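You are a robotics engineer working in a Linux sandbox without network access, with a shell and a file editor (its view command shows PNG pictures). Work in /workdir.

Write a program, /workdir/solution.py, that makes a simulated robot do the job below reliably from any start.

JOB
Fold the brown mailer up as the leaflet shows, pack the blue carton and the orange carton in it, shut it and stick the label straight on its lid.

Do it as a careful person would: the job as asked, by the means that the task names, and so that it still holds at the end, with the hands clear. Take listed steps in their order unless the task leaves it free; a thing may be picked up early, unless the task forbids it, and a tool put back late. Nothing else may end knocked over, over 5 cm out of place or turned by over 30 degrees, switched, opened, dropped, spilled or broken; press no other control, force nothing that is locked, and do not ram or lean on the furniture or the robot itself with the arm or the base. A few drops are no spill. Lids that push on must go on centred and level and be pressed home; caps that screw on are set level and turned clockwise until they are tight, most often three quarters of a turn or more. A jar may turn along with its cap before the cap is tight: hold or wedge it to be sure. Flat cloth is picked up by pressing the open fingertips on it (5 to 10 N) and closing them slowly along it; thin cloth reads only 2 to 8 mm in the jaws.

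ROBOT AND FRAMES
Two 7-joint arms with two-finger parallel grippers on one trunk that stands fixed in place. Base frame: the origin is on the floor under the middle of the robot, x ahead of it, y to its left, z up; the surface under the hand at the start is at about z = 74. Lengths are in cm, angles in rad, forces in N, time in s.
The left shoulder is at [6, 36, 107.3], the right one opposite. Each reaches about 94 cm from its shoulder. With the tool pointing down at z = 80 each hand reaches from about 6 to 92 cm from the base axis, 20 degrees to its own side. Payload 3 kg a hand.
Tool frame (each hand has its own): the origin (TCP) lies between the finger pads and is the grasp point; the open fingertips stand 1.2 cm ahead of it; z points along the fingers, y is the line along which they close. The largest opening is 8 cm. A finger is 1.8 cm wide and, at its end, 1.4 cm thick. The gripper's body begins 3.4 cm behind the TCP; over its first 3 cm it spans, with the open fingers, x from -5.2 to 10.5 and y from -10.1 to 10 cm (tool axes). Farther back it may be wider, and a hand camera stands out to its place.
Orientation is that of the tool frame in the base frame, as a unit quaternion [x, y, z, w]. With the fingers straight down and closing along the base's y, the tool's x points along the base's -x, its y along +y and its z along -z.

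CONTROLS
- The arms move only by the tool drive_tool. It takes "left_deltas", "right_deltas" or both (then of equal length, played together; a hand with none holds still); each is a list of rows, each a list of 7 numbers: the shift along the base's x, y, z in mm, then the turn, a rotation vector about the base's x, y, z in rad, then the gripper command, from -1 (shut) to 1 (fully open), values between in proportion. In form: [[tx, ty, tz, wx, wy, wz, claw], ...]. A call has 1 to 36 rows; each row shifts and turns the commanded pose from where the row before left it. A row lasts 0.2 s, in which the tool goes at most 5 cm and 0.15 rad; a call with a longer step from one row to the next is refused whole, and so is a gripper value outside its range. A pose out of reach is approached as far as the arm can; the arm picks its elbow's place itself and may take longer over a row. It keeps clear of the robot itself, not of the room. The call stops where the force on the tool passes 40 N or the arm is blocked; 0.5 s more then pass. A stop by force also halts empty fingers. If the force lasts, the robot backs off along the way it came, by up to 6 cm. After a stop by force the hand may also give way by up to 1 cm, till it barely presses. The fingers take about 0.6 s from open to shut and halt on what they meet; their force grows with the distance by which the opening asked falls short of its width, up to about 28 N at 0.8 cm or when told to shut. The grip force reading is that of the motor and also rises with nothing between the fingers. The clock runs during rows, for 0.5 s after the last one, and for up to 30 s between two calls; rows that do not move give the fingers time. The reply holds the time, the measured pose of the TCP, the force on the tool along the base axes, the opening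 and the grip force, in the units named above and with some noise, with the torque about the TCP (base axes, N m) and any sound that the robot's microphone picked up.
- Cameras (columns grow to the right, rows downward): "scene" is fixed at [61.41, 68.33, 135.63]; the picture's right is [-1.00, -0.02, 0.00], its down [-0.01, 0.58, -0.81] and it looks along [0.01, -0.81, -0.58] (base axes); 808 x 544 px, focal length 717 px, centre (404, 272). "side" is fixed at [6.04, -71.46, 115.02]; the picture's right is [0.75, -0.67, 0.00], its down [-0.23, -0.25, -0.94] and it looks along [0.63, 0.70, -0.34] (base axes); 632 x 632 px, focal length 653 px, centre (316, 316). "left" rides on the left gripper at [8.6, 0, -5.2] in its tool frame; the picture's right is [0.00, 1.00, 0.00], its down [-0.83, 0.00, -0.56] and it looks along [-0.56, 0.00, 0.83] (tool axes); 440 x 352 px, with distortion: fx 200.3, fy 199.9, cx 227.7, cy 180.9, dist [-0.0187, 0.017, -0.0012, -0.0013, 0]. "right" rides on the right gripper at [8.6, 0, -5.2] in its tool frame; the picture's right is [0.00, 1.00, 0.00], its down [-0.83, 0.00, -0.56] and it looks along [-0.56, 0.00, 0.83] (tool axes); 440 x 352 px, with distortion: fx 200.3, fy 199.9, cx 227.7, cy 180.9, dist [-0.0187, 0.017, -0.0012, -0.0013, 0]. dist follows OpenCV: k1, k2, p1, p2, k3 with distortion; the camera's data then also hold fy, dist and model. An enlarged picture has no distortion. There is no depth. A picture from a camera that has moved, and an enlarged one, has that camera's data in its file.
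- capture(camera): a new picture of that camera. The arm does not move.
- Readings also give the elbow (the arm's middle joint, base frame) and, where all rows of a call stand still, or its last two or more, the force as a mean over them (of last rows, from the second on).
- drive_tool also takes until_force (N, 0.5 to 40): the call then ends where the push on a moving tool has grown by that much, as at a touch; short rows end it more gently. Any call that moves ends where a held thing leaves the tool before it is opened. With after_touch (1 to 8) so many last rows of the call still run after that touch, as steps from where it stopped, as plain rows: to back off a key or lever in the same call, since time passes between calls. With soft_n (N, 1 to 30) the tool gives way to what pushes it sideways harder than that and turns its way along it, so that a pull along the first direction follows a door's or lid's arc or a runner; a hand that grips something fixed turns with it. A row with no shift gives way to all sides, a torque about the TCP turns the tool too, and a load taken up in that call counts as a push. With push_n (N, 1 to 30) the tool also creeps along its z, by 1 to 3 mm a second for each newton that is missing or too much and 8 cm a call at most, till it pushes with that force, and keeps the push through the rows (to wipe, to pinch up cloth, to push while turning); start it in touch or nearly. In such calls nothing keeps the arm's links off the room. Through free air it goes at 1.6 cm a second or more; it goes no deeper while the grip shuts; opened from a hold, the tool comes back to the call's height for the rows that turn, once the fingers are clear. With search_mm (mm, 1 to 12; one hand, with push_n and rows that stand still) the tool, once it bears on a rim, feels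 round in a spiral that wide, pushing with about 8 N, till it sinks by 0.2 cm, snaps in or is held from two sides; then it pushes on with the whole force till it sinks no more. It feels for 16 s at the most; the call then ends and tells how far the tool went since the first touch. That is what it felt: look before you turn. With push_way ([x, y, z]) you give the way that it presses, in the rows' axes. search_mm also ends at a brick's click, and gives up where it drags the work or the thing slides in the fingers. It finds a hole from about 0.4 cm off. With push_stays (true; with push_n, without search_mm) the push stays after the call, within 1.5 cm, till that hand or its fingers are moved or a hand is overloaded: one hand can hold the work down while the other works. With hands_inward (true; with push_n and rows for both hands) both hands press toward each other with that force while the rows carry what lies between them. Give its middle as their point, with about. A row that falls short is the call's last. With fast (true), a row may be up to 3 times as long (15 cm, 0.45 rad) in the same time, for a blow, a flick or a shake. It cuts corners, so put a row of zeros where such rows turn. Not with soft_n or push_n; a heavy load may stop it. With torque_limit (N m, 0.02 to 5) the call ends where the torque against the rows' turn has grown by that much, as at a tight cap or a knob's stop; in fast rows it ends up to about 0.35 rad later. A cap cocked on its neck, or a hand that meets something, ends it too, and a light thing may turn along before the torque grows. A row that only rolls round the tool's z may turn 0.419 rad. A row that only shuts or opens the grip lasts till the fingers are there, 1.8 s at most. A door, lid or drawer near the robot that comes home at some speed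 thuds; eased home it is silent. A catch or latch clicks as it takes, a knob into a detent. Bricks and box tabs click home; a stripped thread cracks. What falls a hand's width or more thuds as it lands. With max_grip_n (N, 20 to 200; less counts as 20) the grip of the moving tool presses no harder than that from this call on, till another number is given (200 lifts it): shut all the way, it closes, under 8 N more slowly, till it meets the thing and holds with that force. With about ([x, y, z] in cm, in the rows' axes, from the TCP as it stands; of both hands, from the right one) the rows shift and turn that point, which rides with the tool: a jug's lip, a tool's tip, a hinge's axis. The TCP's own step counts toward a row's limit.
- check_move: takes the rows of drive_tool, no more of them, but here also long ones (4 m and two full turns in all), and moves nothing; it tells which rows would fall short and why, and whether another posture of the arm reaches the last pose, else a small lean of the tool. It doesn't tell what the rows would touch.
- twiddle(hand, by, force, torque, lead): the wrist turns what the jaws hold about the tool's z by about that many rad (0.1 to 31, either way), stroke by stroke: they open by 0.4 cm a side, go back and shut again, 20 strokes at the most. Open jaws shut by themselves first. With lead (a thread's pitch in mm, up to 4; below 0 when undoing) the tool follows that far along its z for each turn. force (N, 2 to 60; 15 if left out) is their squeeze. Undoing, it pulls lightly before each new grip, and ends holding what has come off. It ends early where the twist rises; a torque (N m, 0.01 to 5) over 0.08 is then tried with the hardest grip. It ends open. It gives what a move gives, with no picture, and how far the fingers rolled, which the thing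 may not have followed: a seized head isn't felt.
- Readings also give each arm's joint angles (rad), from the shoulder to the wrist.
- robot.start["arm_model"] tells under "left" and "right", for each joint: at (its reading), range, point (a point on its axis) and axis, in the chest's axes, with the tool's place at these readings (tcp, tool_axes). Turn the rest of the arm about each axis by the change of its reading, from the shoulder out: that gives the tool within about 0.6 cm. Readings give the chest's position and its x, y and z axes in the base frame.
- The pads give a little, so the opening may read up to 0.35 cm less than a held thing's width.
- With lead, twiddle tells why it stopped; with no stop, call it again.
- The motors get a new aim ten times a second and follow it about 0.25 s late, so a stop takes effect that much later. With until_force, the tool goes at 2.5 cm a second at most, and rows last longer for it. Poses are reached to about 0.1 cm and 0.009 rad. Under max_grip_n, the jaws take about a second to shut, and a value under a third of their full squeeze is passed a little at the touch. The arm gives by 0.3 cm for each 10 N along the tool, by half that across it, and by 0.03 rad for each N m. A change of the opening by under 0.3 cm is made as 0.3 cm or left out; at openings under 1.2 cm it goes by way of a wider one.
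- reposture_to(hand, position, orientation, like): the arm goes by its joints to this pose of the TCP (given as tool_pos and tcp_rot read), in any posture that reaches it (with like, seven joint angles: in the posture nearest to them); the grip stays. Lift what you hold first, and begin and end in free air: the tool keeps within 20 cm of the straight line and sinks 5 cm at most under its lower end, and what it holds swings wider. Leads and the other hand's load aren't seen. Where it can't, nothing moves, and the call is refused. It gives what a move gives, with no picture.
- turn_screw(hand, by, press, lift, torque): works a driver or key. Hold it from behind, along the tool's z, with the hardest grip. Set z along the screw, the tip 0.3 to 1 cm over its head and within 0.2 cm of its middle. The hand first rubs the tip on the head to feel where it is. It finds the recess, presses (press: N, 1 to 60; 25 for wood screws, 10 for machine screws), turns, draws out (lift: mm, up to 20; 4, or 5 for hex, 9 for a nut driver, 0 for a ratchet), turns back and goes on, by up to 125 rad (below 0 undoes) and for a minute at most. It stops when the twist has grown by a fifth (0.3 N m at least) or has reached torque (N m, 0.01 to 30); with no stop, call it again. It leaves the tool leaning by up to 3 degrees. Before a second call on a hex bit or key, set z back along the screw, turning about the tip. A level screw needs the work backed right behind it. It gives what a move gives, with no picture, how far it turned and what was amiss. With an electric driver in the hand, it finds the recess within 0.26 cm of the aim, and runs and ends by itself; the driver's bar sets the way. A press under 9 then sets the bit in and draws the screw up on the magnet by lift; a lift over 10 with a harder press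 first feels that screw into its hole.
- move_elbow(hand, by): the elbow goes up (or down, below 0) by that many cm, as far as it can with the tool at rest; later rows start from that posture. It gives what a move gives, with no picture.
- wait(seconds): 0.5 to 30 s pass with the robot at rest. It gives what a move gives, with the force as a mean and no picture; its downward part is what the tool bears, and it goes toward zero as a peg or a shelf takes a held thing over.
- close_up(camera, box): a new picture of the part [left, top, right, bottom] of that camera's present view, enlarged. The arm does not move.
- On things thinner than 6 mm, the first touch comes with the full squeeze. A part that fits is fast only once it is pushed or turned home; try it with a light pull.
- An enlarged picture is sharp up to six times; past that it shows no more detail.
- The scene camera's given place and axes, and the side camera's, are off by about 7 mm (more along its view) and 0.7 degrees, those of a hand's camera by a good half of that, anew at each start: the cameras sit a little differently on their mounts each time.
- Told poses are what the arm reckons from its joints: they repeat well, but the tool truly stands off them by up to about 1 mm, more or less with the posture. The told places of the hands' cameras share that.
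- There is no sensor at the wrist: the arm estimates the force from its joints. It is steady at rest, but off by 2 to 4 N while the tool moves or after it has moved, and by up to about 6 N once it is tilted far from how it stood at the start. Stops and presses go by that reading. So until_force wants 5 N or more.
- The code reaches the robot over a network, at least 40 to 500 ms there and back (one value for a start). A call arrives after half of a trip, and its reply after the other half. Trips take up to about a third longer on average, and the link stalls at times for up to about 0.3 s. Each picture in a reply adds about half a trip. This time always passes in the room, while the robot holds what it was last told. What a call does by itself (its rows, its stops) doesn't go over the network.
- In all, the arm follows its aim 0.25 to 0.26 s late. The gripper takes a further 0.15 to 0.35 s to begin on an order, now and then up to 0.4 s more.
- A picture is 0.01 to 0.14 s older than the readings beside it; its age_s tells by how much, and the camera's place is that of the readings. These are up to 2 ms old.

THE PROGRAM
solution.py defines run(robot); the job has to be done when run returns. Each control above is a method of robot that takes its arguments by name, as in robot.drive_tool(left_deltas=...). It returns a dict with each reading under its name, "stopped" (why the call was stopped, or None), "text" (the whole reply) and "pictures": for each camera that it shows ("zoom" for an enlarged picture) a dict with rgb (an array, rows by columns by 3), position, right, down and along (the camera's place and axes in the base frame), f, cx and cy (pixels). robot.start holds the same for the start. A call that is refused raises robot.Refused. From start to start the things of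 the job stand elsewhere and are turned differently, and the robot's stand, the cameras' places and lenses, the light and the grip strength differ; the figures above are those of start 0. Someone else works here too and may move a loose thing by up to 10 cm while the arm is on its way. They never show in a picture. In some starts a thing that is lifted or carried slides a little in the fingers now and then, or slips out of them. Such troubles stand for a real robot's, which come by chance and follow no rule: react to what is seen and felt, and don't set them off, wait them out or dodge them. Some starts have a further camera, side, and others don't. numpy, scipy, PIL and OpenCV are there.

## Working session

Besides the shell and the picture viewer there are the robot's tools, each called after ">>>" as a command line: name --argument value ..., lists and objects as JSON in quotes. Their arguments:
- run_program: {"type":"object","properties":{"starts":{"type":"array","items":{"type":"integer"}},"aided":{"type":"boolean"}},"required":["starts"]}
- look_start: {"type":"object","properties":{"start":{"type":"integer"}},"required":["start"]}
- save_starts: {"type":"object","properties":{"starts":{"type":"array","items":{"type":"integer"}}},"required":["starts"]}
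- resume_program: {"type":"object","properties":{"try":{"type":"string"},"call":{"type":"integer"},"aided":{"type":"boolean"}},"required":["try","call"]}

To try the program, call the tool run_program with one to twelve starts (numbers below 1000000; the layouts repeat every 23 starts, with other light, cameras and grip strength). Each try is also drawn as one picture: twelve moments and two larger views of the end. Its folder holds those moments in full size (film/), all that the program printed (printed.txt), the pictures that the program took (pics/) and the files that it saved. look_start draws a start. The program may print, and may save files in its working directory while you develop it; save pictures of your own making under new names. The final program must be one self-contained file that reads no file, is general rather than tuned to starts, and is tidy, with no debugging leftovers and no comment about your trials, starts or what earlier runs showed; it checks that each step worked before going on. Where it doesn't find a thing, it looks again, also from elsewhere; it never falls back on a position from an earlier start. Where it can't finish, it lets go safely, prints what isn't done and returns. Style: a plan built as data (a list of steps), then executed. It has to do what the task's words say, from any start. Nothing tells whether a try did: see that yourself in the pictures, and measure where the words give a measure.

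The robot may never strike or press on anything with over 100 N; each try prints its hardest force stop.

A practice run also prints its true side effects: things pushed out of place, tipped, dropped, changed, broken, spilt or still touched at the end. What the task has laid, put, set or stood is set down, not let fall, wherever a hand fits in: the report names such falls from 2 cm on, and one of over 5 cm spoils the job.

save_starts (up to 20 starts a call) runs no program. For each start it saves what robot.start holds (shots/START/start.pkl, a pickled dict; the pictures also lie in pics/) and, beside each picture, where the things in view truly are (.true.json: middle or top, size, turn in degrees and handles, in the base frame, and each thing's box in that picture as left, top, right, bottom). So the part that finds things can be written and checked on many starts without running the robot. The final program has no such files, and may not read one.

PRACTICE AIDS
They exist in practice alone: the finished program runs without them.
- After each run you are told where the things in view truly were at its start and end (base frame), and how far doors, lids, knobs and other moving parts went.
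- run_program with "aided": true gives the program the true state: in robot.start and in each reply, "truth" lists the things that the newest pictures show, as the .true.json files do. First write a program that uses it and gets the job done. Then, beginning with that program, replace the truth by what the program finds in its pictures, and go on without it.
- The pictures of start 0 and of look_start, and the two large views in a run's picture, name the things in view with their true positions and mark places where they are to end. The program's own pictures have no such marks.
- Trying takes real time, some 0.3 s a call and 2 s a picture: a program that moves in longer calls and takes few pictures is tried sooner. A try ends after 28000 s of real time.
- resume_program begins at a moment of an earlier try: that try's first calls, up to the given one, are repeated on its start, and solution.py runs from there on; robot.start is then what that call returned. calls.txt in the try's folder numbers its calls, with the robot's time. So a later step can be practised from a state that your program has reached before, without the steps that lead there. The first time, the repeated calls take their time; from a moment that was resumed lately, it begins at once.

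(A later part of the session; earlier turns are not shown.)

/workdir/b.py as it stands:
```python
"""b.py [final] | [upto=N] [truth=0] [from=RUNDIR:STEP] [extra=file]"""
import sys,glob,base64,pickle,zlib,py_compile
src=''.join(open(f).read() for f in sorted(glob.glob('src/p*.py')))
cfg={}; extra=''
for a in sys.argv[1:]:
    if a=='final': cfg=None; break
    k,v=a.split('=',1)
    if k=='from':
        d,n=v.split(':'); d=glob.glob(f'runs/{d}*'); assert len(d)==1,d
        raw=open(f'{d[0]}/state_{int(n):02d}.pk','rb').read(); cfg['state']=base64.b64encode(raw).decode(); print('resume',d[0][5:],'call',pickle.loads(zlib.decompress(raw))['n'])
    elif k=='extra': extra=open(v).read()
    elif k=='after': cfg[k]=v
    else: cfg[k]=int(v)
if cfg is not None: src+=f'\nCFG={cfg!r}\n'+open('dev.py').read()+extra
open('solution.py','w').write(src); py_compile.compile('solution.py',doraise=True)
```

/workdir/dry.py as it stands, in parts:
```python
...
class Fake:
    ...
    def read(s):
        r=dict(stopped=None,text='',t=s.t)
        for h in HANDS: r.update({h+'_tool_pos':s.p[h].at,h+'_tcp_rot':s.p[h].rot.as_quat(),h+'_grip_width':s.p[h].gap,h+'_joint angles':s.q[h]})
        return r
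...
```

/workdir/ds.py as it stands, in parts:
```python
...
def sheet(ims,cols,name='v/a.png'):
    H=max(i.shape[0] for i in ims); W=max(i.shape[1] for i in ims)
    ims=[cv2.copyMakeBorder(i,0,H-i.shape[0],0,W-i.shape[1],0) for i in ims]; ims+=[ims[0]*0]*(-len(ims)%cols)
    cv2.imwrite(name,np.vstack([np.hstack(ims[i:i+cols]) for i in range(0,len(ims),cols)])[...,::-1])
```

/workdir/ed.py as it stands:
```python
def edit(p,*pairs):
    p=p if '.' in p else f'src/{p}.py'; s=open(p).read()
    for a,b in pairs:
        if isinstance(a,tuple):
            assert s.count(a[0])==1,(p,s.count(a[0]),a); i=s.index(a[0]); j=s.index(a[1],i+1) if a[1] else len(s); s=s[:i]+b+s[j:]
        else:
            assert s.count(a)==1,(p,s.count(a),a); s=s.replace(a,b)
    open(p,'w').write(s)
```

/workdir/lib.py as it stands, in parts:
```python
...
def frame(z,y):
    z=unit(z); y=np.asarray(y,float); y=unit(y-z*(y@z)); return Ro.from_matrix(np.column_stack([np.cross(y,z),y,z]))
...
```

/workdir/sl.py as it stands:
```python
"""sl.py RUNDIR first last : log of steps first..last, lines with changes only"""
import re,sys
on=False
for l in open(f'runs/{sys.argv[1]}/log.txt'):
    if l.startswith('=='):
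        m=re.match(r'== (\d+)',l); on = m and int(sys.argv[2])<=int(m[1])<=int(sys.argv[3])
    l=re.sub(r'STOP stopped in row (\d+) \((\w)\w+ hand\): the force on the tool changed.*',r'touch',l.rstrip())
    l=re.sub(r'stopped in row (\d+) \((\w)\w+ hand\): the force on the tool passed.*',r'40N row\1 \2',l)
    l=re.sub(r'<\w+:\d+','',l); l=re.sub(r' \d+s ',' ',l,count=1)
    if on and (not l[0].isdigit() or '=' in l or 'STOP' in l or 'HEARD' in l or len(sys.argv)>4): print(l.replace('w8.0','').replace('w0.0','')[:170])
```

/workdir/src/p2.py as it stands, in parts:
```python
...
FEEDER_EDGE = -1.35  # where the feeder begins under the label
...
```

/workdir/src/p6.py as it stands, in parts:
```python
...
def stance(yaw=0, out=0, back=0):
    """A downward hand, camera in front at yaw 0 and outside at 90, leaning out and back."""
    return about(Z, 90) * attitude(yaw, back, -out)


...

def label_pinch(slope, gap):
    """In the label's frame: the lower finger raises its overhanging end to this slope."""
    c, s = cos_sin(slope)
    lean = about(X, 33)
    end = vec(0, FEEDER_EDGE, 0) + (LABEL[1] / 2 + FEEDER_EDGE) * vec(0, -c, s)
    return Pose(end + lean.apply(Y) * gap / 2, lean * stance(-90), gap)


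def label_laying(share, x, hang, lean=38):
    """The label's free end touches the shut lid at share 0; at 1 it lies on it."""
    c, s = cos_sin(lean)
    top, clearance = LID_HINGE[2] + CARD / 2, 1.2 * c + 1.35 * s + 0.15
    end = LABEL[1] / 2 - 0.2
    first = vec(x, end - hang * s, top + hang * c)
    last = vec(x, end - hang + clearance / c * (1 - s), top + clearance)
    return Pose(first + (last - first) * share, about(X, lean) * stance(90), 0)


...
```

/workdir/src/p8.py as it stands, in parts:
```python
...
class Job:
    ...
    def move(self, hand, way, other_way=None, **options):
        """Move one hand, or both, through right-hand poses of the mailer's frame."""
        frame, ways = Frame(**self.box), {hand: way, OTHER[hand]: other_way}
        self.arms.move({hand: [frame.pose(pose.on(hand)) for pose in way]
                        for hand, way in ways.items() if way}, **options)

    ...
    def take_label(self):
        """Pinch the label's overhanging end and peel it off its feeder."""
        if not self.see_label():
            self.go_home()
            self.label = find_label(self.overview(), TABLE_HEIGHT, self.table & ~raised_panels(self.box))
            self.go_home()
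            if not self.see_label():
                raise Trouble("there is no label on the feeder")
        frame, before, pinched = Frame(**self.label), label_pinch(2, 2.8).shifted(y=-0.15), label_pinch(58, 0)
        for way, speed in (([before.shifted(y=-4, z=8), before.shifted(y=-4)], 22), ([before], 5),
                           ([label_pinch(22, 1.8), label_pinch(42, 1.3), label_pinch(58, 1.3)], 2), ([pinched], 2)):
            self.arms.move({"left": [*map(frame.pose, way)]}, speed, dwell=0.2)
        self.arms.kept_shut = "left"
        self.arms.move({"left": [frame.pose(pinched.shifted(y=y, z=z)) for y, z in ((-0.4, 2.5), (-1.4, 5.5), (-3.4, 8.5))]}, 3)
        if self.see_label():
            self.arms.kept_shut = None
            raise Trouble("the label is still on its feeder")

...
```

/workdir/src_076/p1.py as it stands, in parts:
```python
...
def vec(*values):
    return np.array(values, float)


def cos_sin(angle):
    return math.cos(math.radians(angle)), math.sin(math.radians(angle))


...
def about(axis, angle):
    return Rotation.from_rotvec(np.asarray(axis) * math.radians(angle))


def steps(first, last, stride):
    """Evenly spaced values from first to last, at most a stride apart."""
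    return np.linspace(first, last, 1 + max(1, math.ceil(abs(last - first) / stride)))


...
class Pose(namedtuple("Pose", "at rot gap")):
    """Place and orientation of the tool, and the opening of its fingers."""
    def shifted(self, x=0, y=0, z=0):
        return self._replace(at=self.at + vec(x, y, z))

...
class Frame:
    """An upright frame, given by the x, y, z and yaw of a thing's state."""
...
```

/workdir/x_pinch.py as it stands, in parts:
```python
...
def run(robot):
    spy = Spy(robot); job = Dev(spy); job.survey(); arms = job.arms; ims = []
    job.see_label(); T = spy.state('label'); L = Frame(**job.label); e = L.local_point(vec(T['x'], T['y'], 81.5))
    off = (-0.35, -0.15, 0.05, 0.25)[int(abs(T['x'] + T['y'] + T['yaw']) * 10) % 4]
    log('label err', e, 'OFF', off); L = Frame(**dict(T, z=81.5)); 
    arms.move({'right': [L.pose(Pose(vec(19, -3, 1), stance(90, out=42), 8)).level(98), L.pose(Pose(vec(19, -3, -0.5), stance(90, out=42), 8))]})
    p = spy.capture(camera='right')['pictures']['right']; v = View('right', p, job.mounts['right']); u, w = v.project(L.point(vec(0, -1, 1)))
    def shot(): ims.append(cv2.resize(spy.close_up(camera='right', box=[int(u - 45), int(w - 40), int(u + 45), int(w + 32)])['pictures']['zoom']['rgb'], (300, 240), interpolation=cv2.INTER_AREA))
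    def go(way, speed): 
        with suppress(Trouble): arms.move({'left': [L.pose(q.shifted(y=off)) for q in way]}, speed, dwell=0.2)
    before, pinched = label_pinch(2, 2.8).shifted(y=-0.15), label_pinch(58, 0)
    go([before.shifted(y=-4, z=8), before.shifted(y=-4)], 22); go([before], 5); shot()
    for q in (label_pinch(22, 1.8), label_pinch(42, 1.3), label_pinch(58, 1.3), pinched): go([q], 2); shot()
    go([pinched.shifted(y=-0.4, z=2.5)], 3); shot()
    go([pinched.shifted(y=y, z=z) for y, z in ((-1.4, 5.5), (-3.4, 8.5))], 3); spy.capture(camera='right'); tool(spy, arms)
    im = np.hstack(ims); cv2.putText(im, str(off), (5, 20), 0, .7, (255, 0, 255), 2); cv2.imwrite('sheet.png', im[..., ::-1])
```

View /workdir/v/a.png

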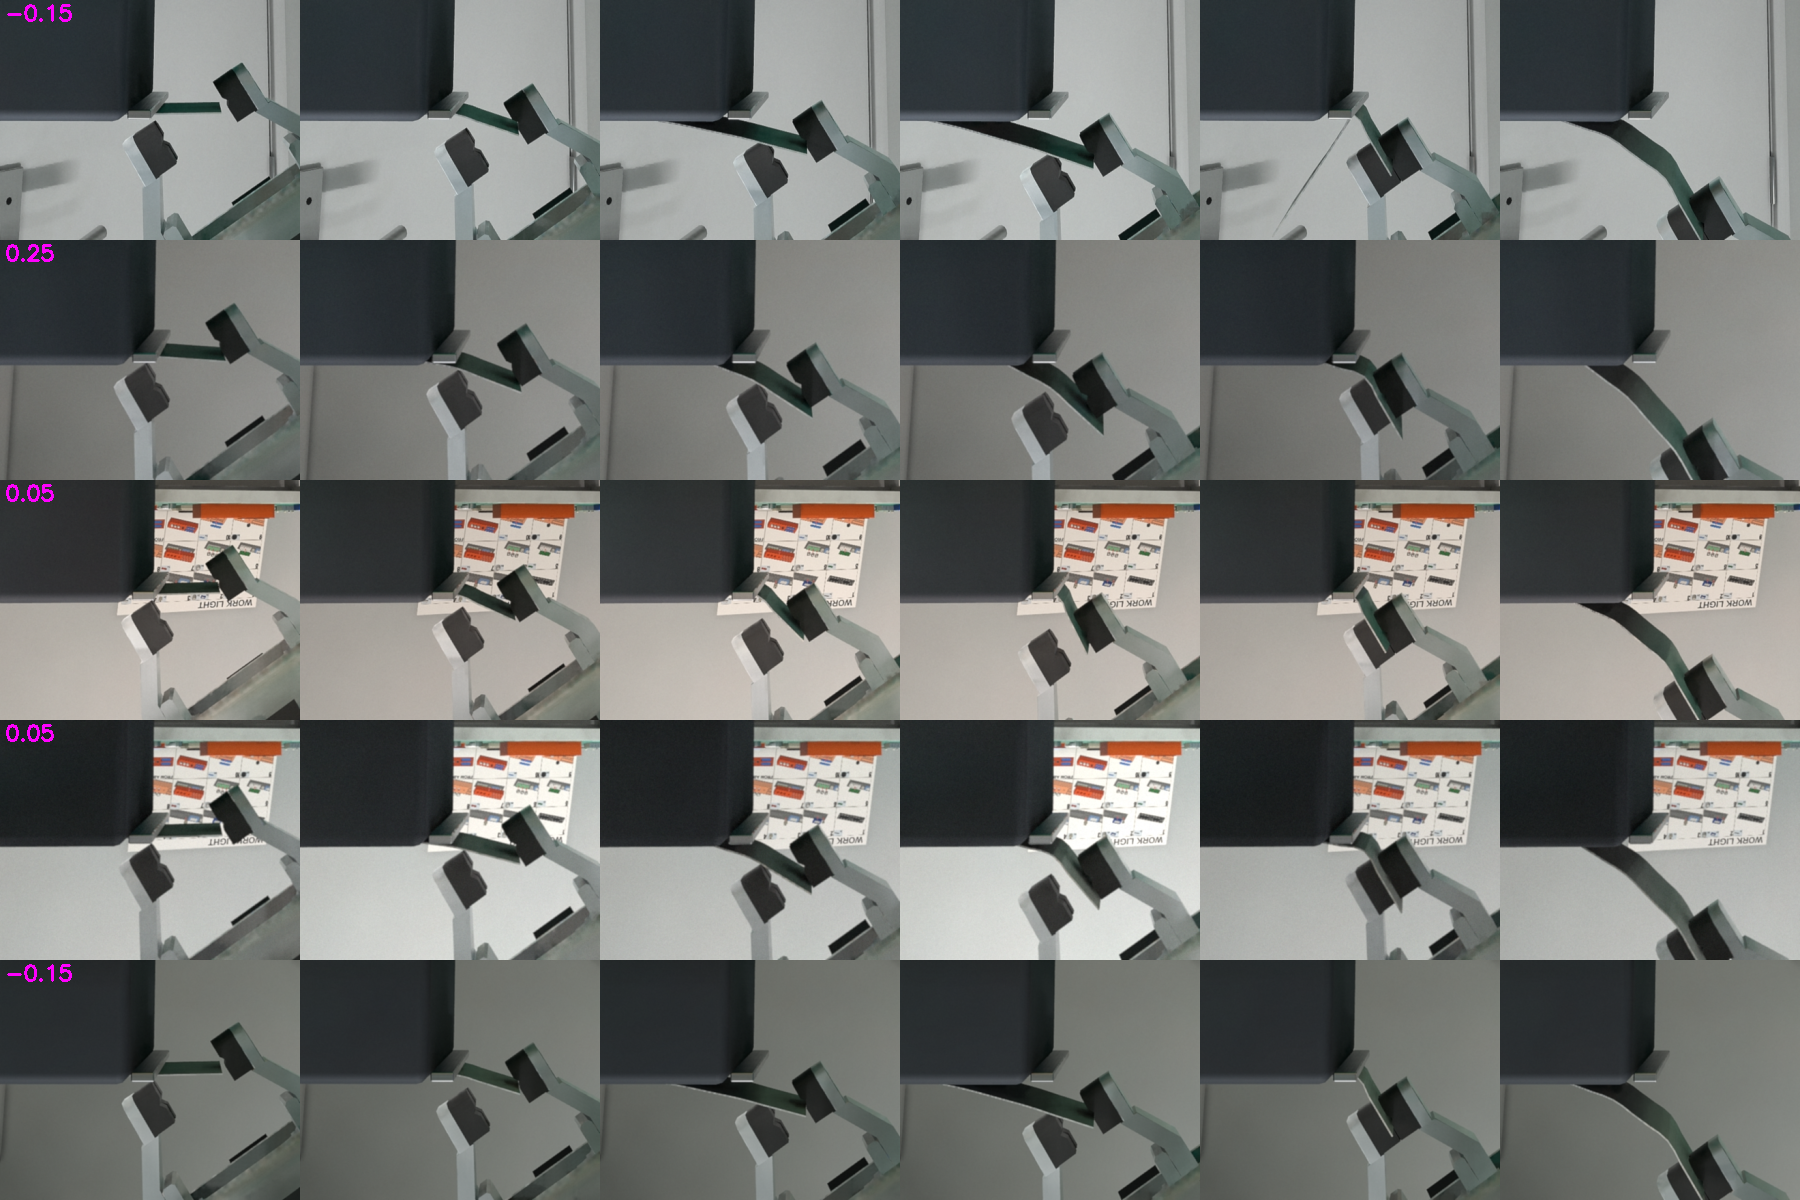

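```bash
cd /workdir && python3 - <<'E'
from ed import edit
edit('p6',(('def label_pinch','def label_laying'),'''def label_pinch(slope, shut=False):
    """In the label's frame: the heel of the lower pad raises its overhanging end to this slope."""
    (c, s), rot = cos_sin(slope), about(X, 33) * stance(-90)
    reach, gap = np.interp(slope, [20, 58], [2, 2.35]), np.interp(slope, [10, 42, 58], [4.5, 1.8, 1.3])
    heel, gap = vec(0, FEEDER_EDGE - reach * c, reach * s), 0 if shut else gap
    return Pose(heel + about(X, 33).apply([0, gap / 2, -0.65]), rot, gap)


'''))
edit('p8',(('        frame, before, pinched = Frame(**self.label)','        self.arms.kept_shut = "left"'),'''        frame, before, pinched = Frame(**self.label), label_pinch(-12), label_pinch(58, shut=True)
        for way, speed in (([before.shifted(y=-5, z=8), before.shifted(y=-5)], 22), ([before], 5),
                           ([*map(label_pinch, steps(10, 58, 8))], 1), ([pinched], 2)):
            self.arms.move({"left": [*map(frame.pose, way)]}, speed, dwell=0.2)
'''))
s=open('x_pinch.py').read()
a=s.index("    before, pinched ="); b=s.index("    go([pinched.shifted(y=-0.4")
s=s[:a]+'''    before, pinched = label_pinch(-12), label_pinch(58, shut=True)
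    go([before.shifted(y=-5, z=8), before.shifted(y=-5)], 22); go([before], 5); shot()
    for way in ([10, 18, 26], [34, 42], [50, 58]): go([*map(label_pinch, way)], 1); shot()
    go([pinched], 2); shot()
'''+s[b:]
s=s.replace("(-0.35, -0.15, 0.05, 0.25)","(0, -0.3, -0.1, 0.25)")
open('x_pinch.py','w').write(s)
E
grep -n "def label_laying" -B3 src/p6.py; python3 b.py extra=x_pinch.py scene=0
```

```text
200-    return Pose(heel + about(X, 33).apply([0, gap / 2, -0.65]), rot, gap)
201-
202-
203:def label_laying(share, x, hang, lean=38):
```

>>> run_program --starts '[285,289,291,292,293]' --aided true

```text
start 285: the program ran to its end; ended at 34 s after 32 calls; force stops 0; side effects: pk label is still touched; picture: runs/090_start285/film.png
truly, at the start (base frame, cm): brown mailer middle [67.0, -21.6, 74.1], turned 40.0 degrees; blue carton middle [61.9, -47.2, 75.1], turned -39.0 degrees; brown mailer inside top [66.7, -21.3, 74.3], turned 40.0 degrees; orange carton middle [77.8, -40.6, 75.1], turned 12.0 degrees; label middle [69.1, 9.8, 81.5], turned -121.0 degrees; brown mailer tuck flap middle [52.0, -3.5, 74.1], turned to -0.0 degrees (shut 90.0, open 0.0); brown mailer left inner wall middle [53.6, -32.7, 74.1], turned to 0.0 degrees (shut 90.0, open 0.0); brown mailer right lid wing middle [64.1, -3.1, 74.1], turned to 0.0 degrees (shut 90.0, open 0.0); brown mailer lid middle [56.8, -9.3, 74.1], turned to -0.0 degrees (shut 90.0, open 0.0); brown mailer left wall top middle [55.8, -30.9, 74.1], turned to 0.0 degrees (shut 90.0, open 0.0); label feeder middle [73.0, 7.5, 77.7], turned -121.0 degrees; brown mailer left front ear middle [63.7, -34.6, 74.1], turned to -0.0 degrees (shut 90.0, open 0.0); brown mailer left lid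 wing middle [49.3, -15.4, 74.1], turned to 0.0 degrees (shut 90.0, open 0.0); brown mailer left outer wall middle [58.1, -29.0, 74.1], turned to -0.0 degrees (shut 90.0, open 0.0); brown mailer back wall middle [61.8, -15.4, 74.1], turned to -0.0 degrees (shut 90.0, open 0.0); brown mailer right back ear middle [70.3, -8.6, 74.1], turned to 0.0 degrees (shut 90.0, open 0.0)
truly, at the end (base frame, cm): brown mailer middle [67.0, -21.6, 74.1], turned 40.0 degrees; blue carton middle [61.9, -47.2, 75.1], turned -39.0 degrees; brown mailer inside top [66.7, -21.3, 74.3], turned 40.0 degrees; orange carton middle [77.8, -40.6, 75.1], turned 12.0 degrees; label middle [65.4, 12.0, 88.7], turned -121.0 degrees; brown mailer lid middle [56.8, -9.3, 74.1], turned to -0.0 degrees (shut 90.0, open 0.0); brown mailer tuck flap middle [52.0, -3.5, 74.1], turned to -0.0 degrees (shut 90.0, open 0.0); brown mailer right lid wing middle [64.1, -3.1, 74.1], turned to 0.0 degrees (shut 90.0, open 0.0); brown mailer back wall middle [61.8, -15.4, 74.1], turned to -0.0 degrees (shut 90.0, open 0.0); brown mailer left lid wing middle [49.3, -15.4, 74.1], turned to 0.0 degrees (shut 90.0, open 0.0); brown mailer right back ear middle [70.3, -8.6, 74.1], turned to 0.0 degrees (shut 90.0, open 0.0); label feeder middle [73.0, 7.5, 77.7], turned -121.0 degrees; brown mailer left back ear middle [53.6, -22.4, 74.1], turned to 0.0 degrees (shut 90.0, open 0.0); brown mailer right outer wall middle [75.8, -14.3, 74.1], turned to -0.0 degrees (shut 90.0, open 0.0); brown mailer right wall top middle [78.1, -12.4, 74.1], turned to 0.0 degrees (shut 90.0, open 0.0); brown mailer left outer wall middle [58.1, -29.0, 74.1], turned to -0.0 degrees (shut 90.0, open 0.0)
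truly, parts that move: brown mailer tuck flap turns from 90 (shut) to 0 (open) degrees: -0 at the start, -0 to -0 on the way, -0 at the end; brown mailer left inner wall turns from 90 (shut) to 0 (open) degrees: 0 at the start, 0 to 0 on the way, 0 at the end; brown mailer right lid wing turns from 90 (shut) to 0 (open) degrees: 0 at the start, 0 to 0 on the way, 0 at the end; brown mailer lid turns from 90 (shut) to 0 (open) degrees: -0 at the start, -0 to -0 on the way, -0 at the end; brown mailer left wall top turns from 90 (shut) to 0 (open) degrees: 0 at the start, 0 to 0 on the way, 0 at the end; brown mailer left front ear turns from 90 (shut) to 0 (open) degrees: -0 at the start, -0 to -0 on the way, -0 at the end; brown mailer left lid wing turns from 90 (shut) to 0 (open) degrees: 0 at the start, 0 to 0 on the way, 0 at the end; brown mailer left outer wall turns from 90 (shut) to 0 (open) degrees: -0 at the start, -0 to -0 on the way, -0 at the end

start 289: the program ran to its end; ended at 35 s after 32 calls; force stops 0; side effects: pk label is still touched; picture: runs/090_start289/film.png
truly, at the start (base frame, cm): brown mailer middle [66.5, -10.1, 74.1], turned 118.0 degrees; blue carton middle [54.3, -37.9, 75.1], turned -155.0 degrees; brown mailer inside top [66.2, -10.3, 74.3], turned 118.0 degrees; orange carton middle [70.1, -41.9, 75.1], turned 57.0 degrees; label middle [71.5, 21.4, 81.5], turned -89.0 degrees; brown mailer left lid wing middle [57.0, -26.2, 74.1], turned to 0.0 degrees (shut 90.0, open 0.0); brown mailer right inner wall middle [58.2, 5.2, 74.1], turned to 0.0 degrees (shut 90.0, open 0.0); brown mailer tuck flap middle [45.9, -21.3, 74.1], turned to -0.0 degrees (shut 90.0, open 0.0); brown mailer right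 wall top middle [59.6, 2.6, 74.1], turned to 0.0 degrees (shut 90.0, open 0.0); brown mailer right outer wall middle [61.0, 0.0, 74.1], turned to -0.0 degrees (shut 90.0, open 0.0); brown mailer right back ear middle [54.4, -4.3, 74.1], turned to 0.0 degrees (shut 90.0, open 0.0); brown mailer lid middle [52.5, -17.7, 74.1], turned to -0.0 degrees (shut 90.0, open 0.0); brown mailer left back ear middle [64.7, -23.4, 74.1], turned to 0.0 degrees (shut 90.0, open 0.0); brown mailer right front ear middle [68.3, 3.2, 74.1], turned to -0.0 degrees (shut 90.0, open 0.0); brown mailer right lid wing middle [47.8, -9.3, 74.1], turned to 0.0 degrees (shut 90.0, open 0.0); label feeder middle [76.0, 21.5, 77.7], turned -89.0 degrees
truly, at the end (base frame, cm): brown mailer middle [66.5, -10.1, 74.1], turned 118.0 degrees; blue carton middle [54.3, -37.9, 75.1], turned -155.0 degrees; brown mailer inside top [66.2, -10.3, 74.3], turned 118.0 degrees; orange carton middle [70.1, -41.9, 75.1], turned 57.0 degrees; label middle [67.3, 21.3, 89.4], turned -89.0 degrees; brown mailer right front ear middle [68.3, 3.2, 74.1], turned to -0.0 degrees (shut 90.0, open 0.0); brown mailer right outer wall middle [61.0, 0.0, 74.1], turned to -0.0 degrees (shut 90.0, open 0.0); brown mailer right wall top middle [59.6, 2.6, 74.1], turned to 0.0 degrees (shut 90.0, open 0.0); brown mailer front wall middle [73.6, -6.3, 74.1], turned to 0.0 degrees (shut 90.0, open 0.0); brown mailer right inner wall middle [58.2, 5.2, 74.1], turned to 0.0 degrees (shut 90.0, open 0.0); label feeder middle [76.0, 21.5, 77.7], turned -89.0 degrees; brown mailer right back ear middle [54.4, -4.3, 74.1], turned to 0.0 degrees (shut 90.0, open 0.0); brown mailer back wall middle [59.4, -14.0, 74.1], turned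 to -0.0 degrees (shut 90.0, open 0.0); brown mailer left front ear middle [78.6, -15.9, 74.1], turned to -0.0 degrees (shut 90.0, open 0.0); brown mailer left outer wall middle [72.0, -20.2, 74.1], turned to -0.0 degrees (shut 90.0, open 0.0); brown mailer right lid wing middle [47.8, -9.3, 74.1], turned to 0.0 degrees (shut 90.0, open 0.0)
truly, parts that move: brown mailer left lid wing turns from 90 (shut) to 0 (open) degrees: 0 at the start, 0 to 0 on the way, 0 at the end; brown mailer right inner wall turns from 90 (shut) to 0 (open) degrees: 0 at the start, 0 to 0 on the way, 0 at the end; brown mailer tuck flap turns from 90 (shut) to 0 (open) degrees: -0 at the start, -0 to -0 on the way, -0 at the end; brown mailer right wall top turns from 90 (shut) to 0 (open) degrees: 0 at the start, 0 to 0 on the way, 0 at the end; brown mailer right outer wall turns from 90 (shut) to 0 (open) degrees: -0 at the start, -0 to -0 on the way, -0 at the end; brown mailer right back ear turns from 90 (shut) to 0 (open) degrees: 0 at the start, 0 to 0 on the way, 0 at the end; brown mailer lid turns from 90 (shut) to 0 (open) degrees: -0 at the start, -0 to -0 on the way, -0 at the end; brown mailer left back ear turns from 90 (shut) to 0 (open) degrees: 0 at the start, 0 to 0 on the way, 0 at the end

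start 291: the program ran to its end; ended at 36 s after 32 calls; force stops 0; side effects: pk label is still touched; picture: runs/090_start291/film.png
truly, at the start (base frame, cm): brown mailer middle [61.4, 11.4, 74.1], turned -163.0 degrees; blue carton middle [48.6, -24.6, 75.1], turned 69.0 degrees; brown mailer inside top [61.5, 11.1, 74.3], turned -163.0 degrees; orange carton middle [60.5, -28.7, 75.1], turned 91.0 degrees; label middle [51.9, 32.8, 81.5], turned -68.0 degrees; label feeder middle [56.2, 34.5, 77.7], turned -68.0 degrees; brown mailer right front ear middle [48.7, 15.8, 74.1], turned to -0.0 degrees (shut 90.0, open 0.0); brown mailer right lid wing middle [57.0, -6.8, 74.1], turned to 0.0 degrees (shut 90.0, open 0.0); brown mailer front wall middle [59.0, 19.1, 74.1], turned to 0.0 degrees (shut 90.0, open 0.0); brown mailer tuck flap middle [68.4, -11.0, 74.1], turned to -0.0 degrees (shut 90.0, open 0.0); brown mailer right outer wall middle [50.5, 8.0, 74.1], turned to -0.0 degrees (shut 90.0, open 0.0); brown mailer right wall top middle [47.6, 7.1, 74.1], turned to 0.0 degrees (shut 90.0, open 0.0); brown mailer lid middle [66.2, -3.8, 74.1], turned to -0.0 degrees (shut 90.0, open 0.0); brown mailer right inner wall middle [44.8, 6.2, 74.1], turned to 0.0 degrees (shut 90.0, open 0.0); brown mailer right back ear middle [53.4, 0.6, 74.1], turned to 0.0 degrees (shut 90.0, open 0.0); brown mailer left front ear middle [69.4, 22.2, 74.1], turned to -0.0 degrees (shut 90.0, open 0.0)
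truly, at the end (base frame, cm): brown mailer middle [61.4, 11.4, 74.1], turned -163.0 degrees; blue carton middle [48.6, -24.6, 75.1], turned 69.0 degrees; brown mailer inside top [61.5, 11.1, 74.3], turned -163.0 degrees; orange carton middle [60.5, -28.7, 75.1], turned 91.0 degrees; label middle [48.1, 31.2, 88.8], turned -68.0 degrees; brown mailer front wall middle [59.0, 19.1, 74.1], turned to 0.0 degrees (shut 90.0, open 0.0); brown mailer right front ear middle [48.7, 15.8, 74.1], turned to -0.0 degrees (shut 90.0, open 0.0); brown mailer right outer wall middle [50.5, 8.0, 74.1], turned to -0.0 degrees (shut 90.0, open 0.0); brown mailer right wall top middle [47.6, 7.1, 74.1], turned to 0.0 degrees (shut 90.0, open 0.0); brown mailer back wall middle [63.8, 3.7, 74.1], turned to -0.0 degrees (shut 90.0, open 0.0); brown mailer right back ear middle [53.4, 0.6, 74.1], turned to 0.0 degrees (shut 90.0, open 0.0); brown mailer right inner wall middle [44.8, 6.2, 74.1], turned to 0.0 degrees (shut 90.0, open 0.0); brown mailer left front ear middle [69.4, 22.2, 74.1], turned to -0.0 degrees (shut 90.0, open 0.0); label feeder middle [56.1, 34.5, 77.7], turned -68.0 degrees; brown mailer left outer wall middle [72.4, 14.9, 74.1], turned to -0.0 degrees (shut 90.0, open 0.0); brown mailer left wall top middle [75.3, 15.8, 74.1], turned to 0.0 degrees (shut 90.0, open 0.0)
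truly, parts that move: brown mailer right front ear turns from 90 (shut) to 0 (open) degrees: -0 at the start, -0 to -0 on the way, -0 at the end; brown mailer right lid wing turns from 90 (shut) to 0 (open) degrees: 0 at the start, 0 to 0 on the way, 0 at the end; brown mailer front wall turns from 90 (shut) to 0 (open) degrees: 0 at the start, 0 to 0 on the way, 0 at the end; brown mailer tuck flap turns from 90 (shut) to 0 (open) degrees: -0 at the start, -0 to -0 on the way, -0 at the end; brown mailer right outer wall turns from 90 (shut) to 0 (open) degrees: -0 at the start, -0 to -0 on the way, -0 at the end; brown mailer right wall top turns from 90 (shut) to 0 (open) degrees: 0 at the start, 0 to 0 on the way, 0 at the end; brown mailer lid turns from 90 (shut) to 0 (open) degrees: -0 at the start, -0 to -0 on the way, -0 at the end; brown mailer right inner wall turns from 90 (shut) to 0 (open) degrees: 0 at the start, 0 to 0 on the way, 0 at the end

start 292: the program ran to its end; ended at 33 s after 32 calls; force stops 0; side effects: pk label is still touched; picture: runs/090_start292/film.png
truly, at the start (base frame, cm): brown mailer middle [60.3, -10.8, 74.1], turned 34.0 degrees; blue carton middle [71.2, -26.8, 75.1], turned -76.0 degrees; brown mailer inside top [60.1, -10.5, 74.3], turned 34.0 degrees; orange carton middle [52.9, -33.4, 75.1], turned -158.0 degrees; label middle [50.4, 23.8, 81.5], turned -70.0 degrees; brown mailer left front ear middle [55.8, -23.5, 74.1], turned to -0.0 degrees (shut 90.0, open 0.0); label feeder middle [54.7, 25.4, 77.7], turned -70.0 degrees; brown mailer right lid wing middle [59.3, 7.8, 74.1], turned to 0.0 degrees (shut 90.0, open 0.0); brown mailer left inner wall middle [45.9, -20.6, 74.1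], turned to 0.0 degrees (shut 90.0, open 0.0); brown mailer left wall top middle [48.3, -19.0, 74.1], turned to 0.0 degrees (shut 90.0, open 0.0); brown mailer left outer wall middle [50.8, -17.3, 74.1], turned to -0.0 degrees (shut 90.0, open 0.0); brown mailer lid middle [51.4, 2.4, 74.1], turned to -0.0 degrees (shut 90.0, open 0.0); brown mailer tuck flap middle [47.2, 8.6, 74.1], turned to -0.0 degrees (shut 90.0, open 0.0); brown mailer right back ear middle [64.8, 1.8, 74.1], turned to 0.0 degrees (shut 90.0, open 0.0); brown mailer front wall middle [64.8, -17.5, 74.1], turned to 0.0 degrees (shut 90.0, open 0.0); brown mailer back wall middle [55.8, -4.2, 74.1], turned to -0.0 degrees (shut 90.0, open 0.0)
truly, at the end (base frame, cm): brown mailer middle [60.3, -10.8, 74.1], turned 34.0 degrees; blue carton middle [71.2, -26.8, 75.1], turned -76.0 degrees; brown mailer inside top [60.1, -10.5, 74.3], turned 34.0 degrees; orange carton middle [52.9, -33.4, 75.1], turned -158.0 degrees; label middle [46.4, 22.2, 88.9], turned -70.0 degrees; brown mailer lid middle [51.4, 2.4, 74.1], turned to -0.0 degrees (shut 90.0, open 0.0); brown mailer right lid wing middle [59.3, 7.8, 74.1], turned to 0.0 degrees (shut 90.0, open 0.0); brown mailer tuck flap middle [47.2, 8.6, 74.1], turned to -0.0 degrees (shut 90.0, open 0.0); brown mailer back wall middle [55.8, -4.2, 74.1], turned to -0.0 degrees (shut 90.0, open 0.0); brown mailer right back ear middle [64.8, 1.8, 74.1], turned to 0.0 degrees (shut 90.0, open 0.0); brown mailer left lid wing middle [43.3, -2.9, 74.1], turned to 0.0 degrees (shut 90.0, open 0.0); label feeder middle [54.7, 25.4, 77.7], turned -70.0 degrees; brown mailer left back ear middle [46.9, -10.4, 74.1], turned to 0.0 degrees (shut 90.0, open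 0.0); brown mailer right outer wall middle [69.8, -4.4, 74.1], turned to -0.0 degrees (shut 90.0, open 0.0); brown mailer right wall top middle [72.3, -2.7, 74.1], turned to 0.0 degrees (shut 90.0, open 0.0); brown mailer right inner wall middle [74.7, -1.1, 74.1], turned to 0.0 degrees (shut 90.0, open 0.0)
truly, parts that move: brown mailer left front ear turns from 90 (shut) to 0 (open) degrees: -0 at the start, -0 to -0 on the way, -0 at the end; brown mailer right lid wing turns from 90 (shut) to 0 (open) degrees: 0 at the start, 0 to 0 on the way, 0 at the end; brown mailer left inner wall turns from 90 (shut) to 0 (open) degrees: 0 at the start, 0 to 0 on the way, 0 at the end; brown mailer left wall top turns from 90 (shut) to 0 (open) degrees: 0 at the start, 0 to 0 on the way, 0 at the end; brown mailer left outer wall turns from 90 (shut) to 0 (open) degrees: -0 at the start, -0 to -0 on the way, -0 at the end; brown mailer lid turns from 90 (shut) to 0 (open) degrees: -0 at the start, -0 to -0 on the way, -0 at the end; brown mailer tuck flap turns from 90 (shut) to 0 (open) degrees: -0 at the start, -0 to -0 on the way, -0 at the end; brown mailer right back ear turns from 90 (shut) to 0 (open) degrees: 0 at the start, 0 to 0 on the way, 0 at the end

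start 293: the program ran to its end; ended at 39 s after 32 calls; force stops 0; side effects: pk label is still touched; picture: runs/090_start293/film.png
truly, at the start (base frame, cm): brown mailer middle [66.9, 11.1, 74.1], turned -148.0 degrees; blue carton middle [58.9, -31.4, 75.1], turned -41.0 degrees; brown mailer inside top [67.2, 10.7, 74.3], turned -148.0 degrees; orange carton middle [59.4, -13.3, 75.1], turned 109.0 degrees; label middle [76.5, 32.0, 81.5], turned -88.0 degrees; brown mailer right front ear middle [53.6, 12.1, 74.1], turned to -0.0 degrees (shut 90.0, open 0.0); brown mailer front wall middle [62.7, 17.9, 74.1], turned to 0.0 degrees (shut 90.0, open 0.0); brown mailer right lid wing middle [67.2, -7.6, 74.1], turned to 0.0 degrees (shut 90.0, open 0.0); brown mailer right outer wall middle [57.2, 5.0, 74.1], turned to -0.0 degrees (shut 90.0, open 0.0); brown mailer right wall top middle [54.6, 3.5, 74.1], turned to 0.0 degrees (shut 90.0, open 0.0); brown mailer right inner wall middle [52.1, 1.9, 74.1], turned to 0.0 degrees (shut 90.0, open 0.0); brown mailer right back ear middle [61.9, -1.4, 74.1], turned to 0.0 degrees (shut 90.0, open 0.0); brown mailer tuck flap middle [79.3, -8.9, 74.1], turned to -0.0 degrees (shut 90.0, open 0.0); brown mailer lid middle [75.3, -2.5, 74.1], turned to -0.0 degrees (shut 90.0, open 0.0); brown mailer left front ear middle [72.0, 23.5, 74.1], turned to -0.0 degrees (shut 90.0, open 0.0); brown mailer back wall middle [71.2, 4.2, 74.1], turned to -0.0 degrees (shut 90.0, open 0.0)
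truly, at the end (base frame, cm): brown mailer middle [66.9, 11.1, 74.1], turned -148.0 degrees; blue carton middle [58.9, -31.4, 75.1], turned -41.0 degrees; brown mailer inside top [67.2, 10.7, 74.3], turned -148.0 degrees; orange carton middle [59.4, -13.3, 75.1], turned 109.0 degrees; label middle [72.1, 31.8, 88.7], turned -88.0 degrees; brown mailer left outer wall middle [76.7, 17.1, 74.1], turned to -0.0 degrees (shut 90.0, open 0.0); brown mailer left back ear middle [80.3, 10.0, 74.1], turned to 0.0 degrees (shut 90.0, open 0.0); brown mailer left wall top middle [79.3, 18.7, 74.1], turned to 0.0 degrees (shut 90.0, open 0.0); brown mailer back wall middle [71.2, 4.2, 74.1], turned to -0.0 degrees (shut 90.0, open 0.0); brown mailer left inner wall middle [81.8, 20.2, 74.1], turned to 0.0 degrees (shut 90.0, open 0.0); brown mailer left front ear middle [72.0, 23.5, 74.1], turned to -0.0 degrees (shut 90.0, open 0.0); brown mailer front wall middle [62.7, 17.9, 74.1], turned to 0.0 degrees (shut 90.0, open 0.0); brown mailer left lid wing middle [83.6, 2.5, 74.1], turned to 0.0 degrees (shut 90.0, open 0.0); brown mailer lid middle [75.3, -2.5, 74.1], turned to -0.0 degrees (shut 90.0, open 0.0); label feeder middle [81.0, 32.1, 77.7], turned -88.0 degrees; brown mailer right outer wall middle [57.2, 5.0, 74.1], turned to -0.0 degrees (shut 90.0, open 0.0)
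truly, parts that move: brown mailer right front ear turns from 90 (shut) to 0 (open) degrees: -0 at the start, -0 to -0 on the way, -0 at the end; brown mailer front wall turns from 90 (shut) to 0 (open) degrees: 0 at the start, 0 to 0 on the way, 0 at the end; brown mailer right lid wing turns from 90 (shut) to 0 (open) degrees: 0 at the start, 0 to 0 on the way, 0 at the end; brown mailer right outer wall turns from 90 (shut) to 0 (open) degrees: -0 at the start, -0 to -0 on the way, -0 at the end; brown mailer right wall top turns from 90 (shut) to 0 (open) degrees: 0 at the start, 0 to 0 on the way, 0 at the end; brown mailer right inner wall turns from 90 (shut) to 0 (open) degrees: 0 at the start, 0 to 0 on the way, 0 at the end; brown mailer right back ear turns from 90 (shut) to 0 (open) degrees: 0 at the start, 0 to 0 on the way, 0 at the end; brown mailer tuck flap turns from 90 (shut) to 0 (open) degrees: -0 at the start, -0 to -0 on the way, -0 at the end
```

```bash
cd /workdir; python3 - <<'E'
import cv2,glob,numpy as np
fs=sorted(glob.glob('runs/090_*/sheet.png'))
cv2.imwrite('v/a.png',np.vstack([cv2.imread(f)[::-1] for f in fs]))
E
grep -h "OFF\|INHAND" runs/090_*/log.txt; tail -n 12 runs/090_start291/log.txt | cut -c1-120
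```

```text
label err [ 0.12 -0.07  0.  ] OFF -0.3
INHAND [-0.07 -0.11  3.13] -121.0 60 0.0
label err [0.13 0.14 0.  ] OFF 0.25
INHAND [-0.09 -0.06  2.31] -89.0 57 0.0
label err [0.02 0.09 0.  ] OFF -0.1
INHAND [ 0.01 -0.12  2.94] -68.0 60 0.0
label err [0.1  0.11 0.  ] OFF -0.1
INHAND [-0.13 -0.13  2.94] -70.0 59 0.0
label err [0.06 0.13 0.  ] OFF -0.3
INHAND [ 0.12 -0.17  3.1 ] -88.0 60 0.0
18 21s  L[0,2,1]w4.5 
19 23s  L[-2,1,1]w4.5 
21 25s  L[-1,1,0]w3.2 Lb=(52.0,32.8,8.0,-68)
23 27s  L[-1,1,0]w1.8 Lb=(52.2,32.9,8.3,-68)
25 29s  L[-1,1,0]w1.2 Lb=(52.4,33.0,8.6,-68)
27 31s  L[-2,2,2]w0.0 Lb=(52.0,32.9,8.8,-68,t31)
28 31s  Lb=(52.0,32.9,8.6,-68,t27)
29 33s  L[-1,1,0]w0.0 Lb=(51.7,32.7,9.8,-68,t36)
30 33s  Lb=(51.6,32.7,9.8,-68,t35)
31 36s  L[0,1,-1]w0.0 Lb=(48.1,31.2,14.8,-68,t60)
32 36s  Lb=(48.0,31.2,14.9,-68,t60)
INHAND [ 0.01 -0.12  2.94] -68.0 60 0.0
```

View /workdir/v/a.png

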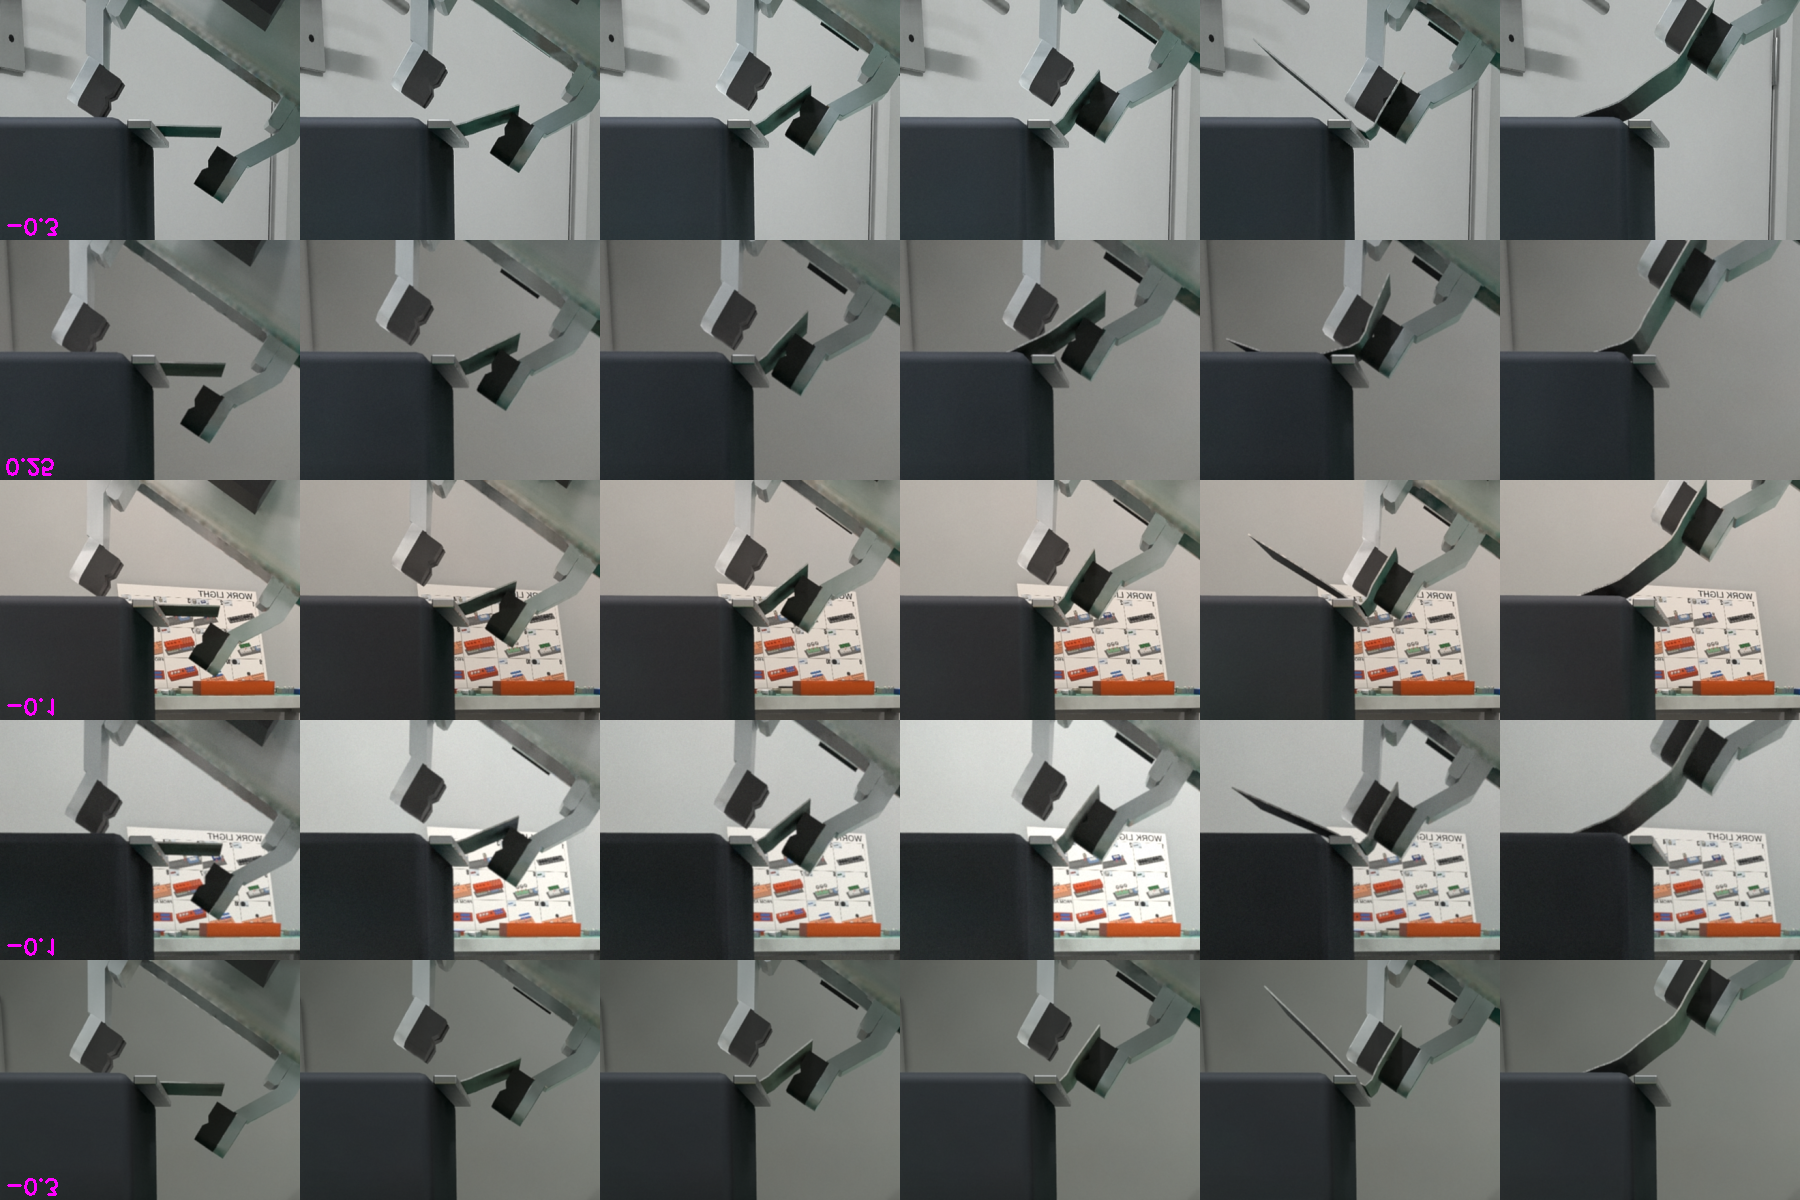

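```bash
cd /workdir; for s in 294 296 298; do python3 sl.py 088_start$s 20 20 all | grep -A30 "stick_label:1693" | cut -c1-210 | head -14; done; cat tr.py | head -30
```

```text
388 stick_label:1693 L[3,0,0]
389 stick_label:1696 R[-3,0,8] Lb=(59.4,5.2,5.4,-92,t3)
390 stick_label:1696 R[-1,-1,6]
391 stick_label:1696 R[-2,0,4] Lb=(59.4,5.3,5.4,-92,t3)
392 stick_label:1696 R[-3,-2,6]
393 stick_label:1696 R[-1,0,3] B=(60.3,12.5,1.4,88) O=(60.3,5.7,1.4,-91) STOP 40N row10 r
PRINT Could not stick the label on this time: 40N row10 r
396 let_go:1154 R[-2,0,3]
397 let_go:1155 R[-2,1,2]
398 go_home:1130 L[1,-1,0] R[0,0,0]
399 go_home:1138 L[1,-1,0]
LOOK err [-0.14  0.07 -0.18] Lw=89(-8) Rw=89(-20)
END 794.6
PRINT END
353 stick_label:1693 L[0,-3,0]
354 stick_label:1696 R[1,-1,5]
355 stick_label:1696 R[-2,0,2] M=(56.7,-4.9,0.1,-91)
356 stick_label:1696 R[0,1,3]
357 stick_label:1696 R[-2,2,3]
358 stick_label:1696 R[-4,0,10] M=(56.7,-4.9,0.2,-91) Lb=(56.9,-7.9,5.4,-91,t2)
359 stick_label:1696 R[0,3,0]w0.5 l=91 M=(56.7,-4.9,0.1,-91) B=(57.2,-1.2,1.4,89) O=(57.2,-7.6,1.4,-90) STOP 40N row7 r
PRINT Could not stick the label on this time: 40N row7 r
362 let_go:1154 R[0,3,0]w2.0 l=92 Lb=(57.0,-7.8,5.4,-90,t2)
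363 let_go:1155 R[1,0,-3]w2.0
364 go_home:1130 L[0,0,1] R[2,1,0]
365 REFUSED ['go_home:1138', 'look:1233'] it found no way there; nothing moved
GAVE UP stick the label on the robot refused: it found no way there; nothing moved
PRINT GAVE UP stick the label on the robot refused: it found no way there; nothing moved
326 stick_label:1693 L[0,1,0] l=92 tf=88 B=(57.3,12.1,1.4,-91) Lb=(56.2,4.9,5.4,-90,t3)
327 stick_label:1696 R[-1,0,3] Lb=(56.1,4.9,5.4,-90,t3)
328 stick_label:1696 R[-1,-2,3] Lb=(56.2,4.9,5.4,-90,t3)
329 stick_label:1696 R[1,-2,2] M=(56.9,8.1,0.1,-91) B=(57.2,12.2,1.4,-91) Lb=(56.1,5.0,5.4,-90,t3)
330 stick_label:1696 R[0,-2,1]
331 stick_label:1696 R[-1,-5,7]
332 stick_label:1696 R[2,-1,1] l=91 STOP 40N row7 r
PRINT Could not stick the label on this time: 40N row7 r
335 let_go:1154 R[2,-2,0]
336 let_go:1155 R[-1,0,-2]
337 go_home:1130 L[-1,2,0] R[0,-1,-2]
LOOK err [0.03 0.02 0.45] l=91 tf=88 Lw=89(-17)
END 789.1
PRINT END
import pickle,glob,sys,numpy as np
np.set_printoptions(precision=2,suppress=True,linewidth=200)
def trace(run):
    f=open(glob.glob(f'runs/{run}*')[0]+'/trace.pk','rb'); out=[]
    while True:
        try: out.append(pickle.load(f))
        except EOFError: return out
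if __name__=='__main__':
    import arms as AR
    for e in trace(sys.argv[1]):
        r=e['r']
        if 'left_joint angles' in r and int(sys.argv[2])<=e['n']<=int(sys.argv[3]):
            print(e['n'],e['where'][0],*[f"{h[0].upper()}{np.round(r[h+'_tool_pos']).astype(int)}{np.array(r[h+'_joint angles']).round(1)}" for h in('left','right')],AR.armarm(r['left_joint angles'],r['right_joint angles'])[0])
```

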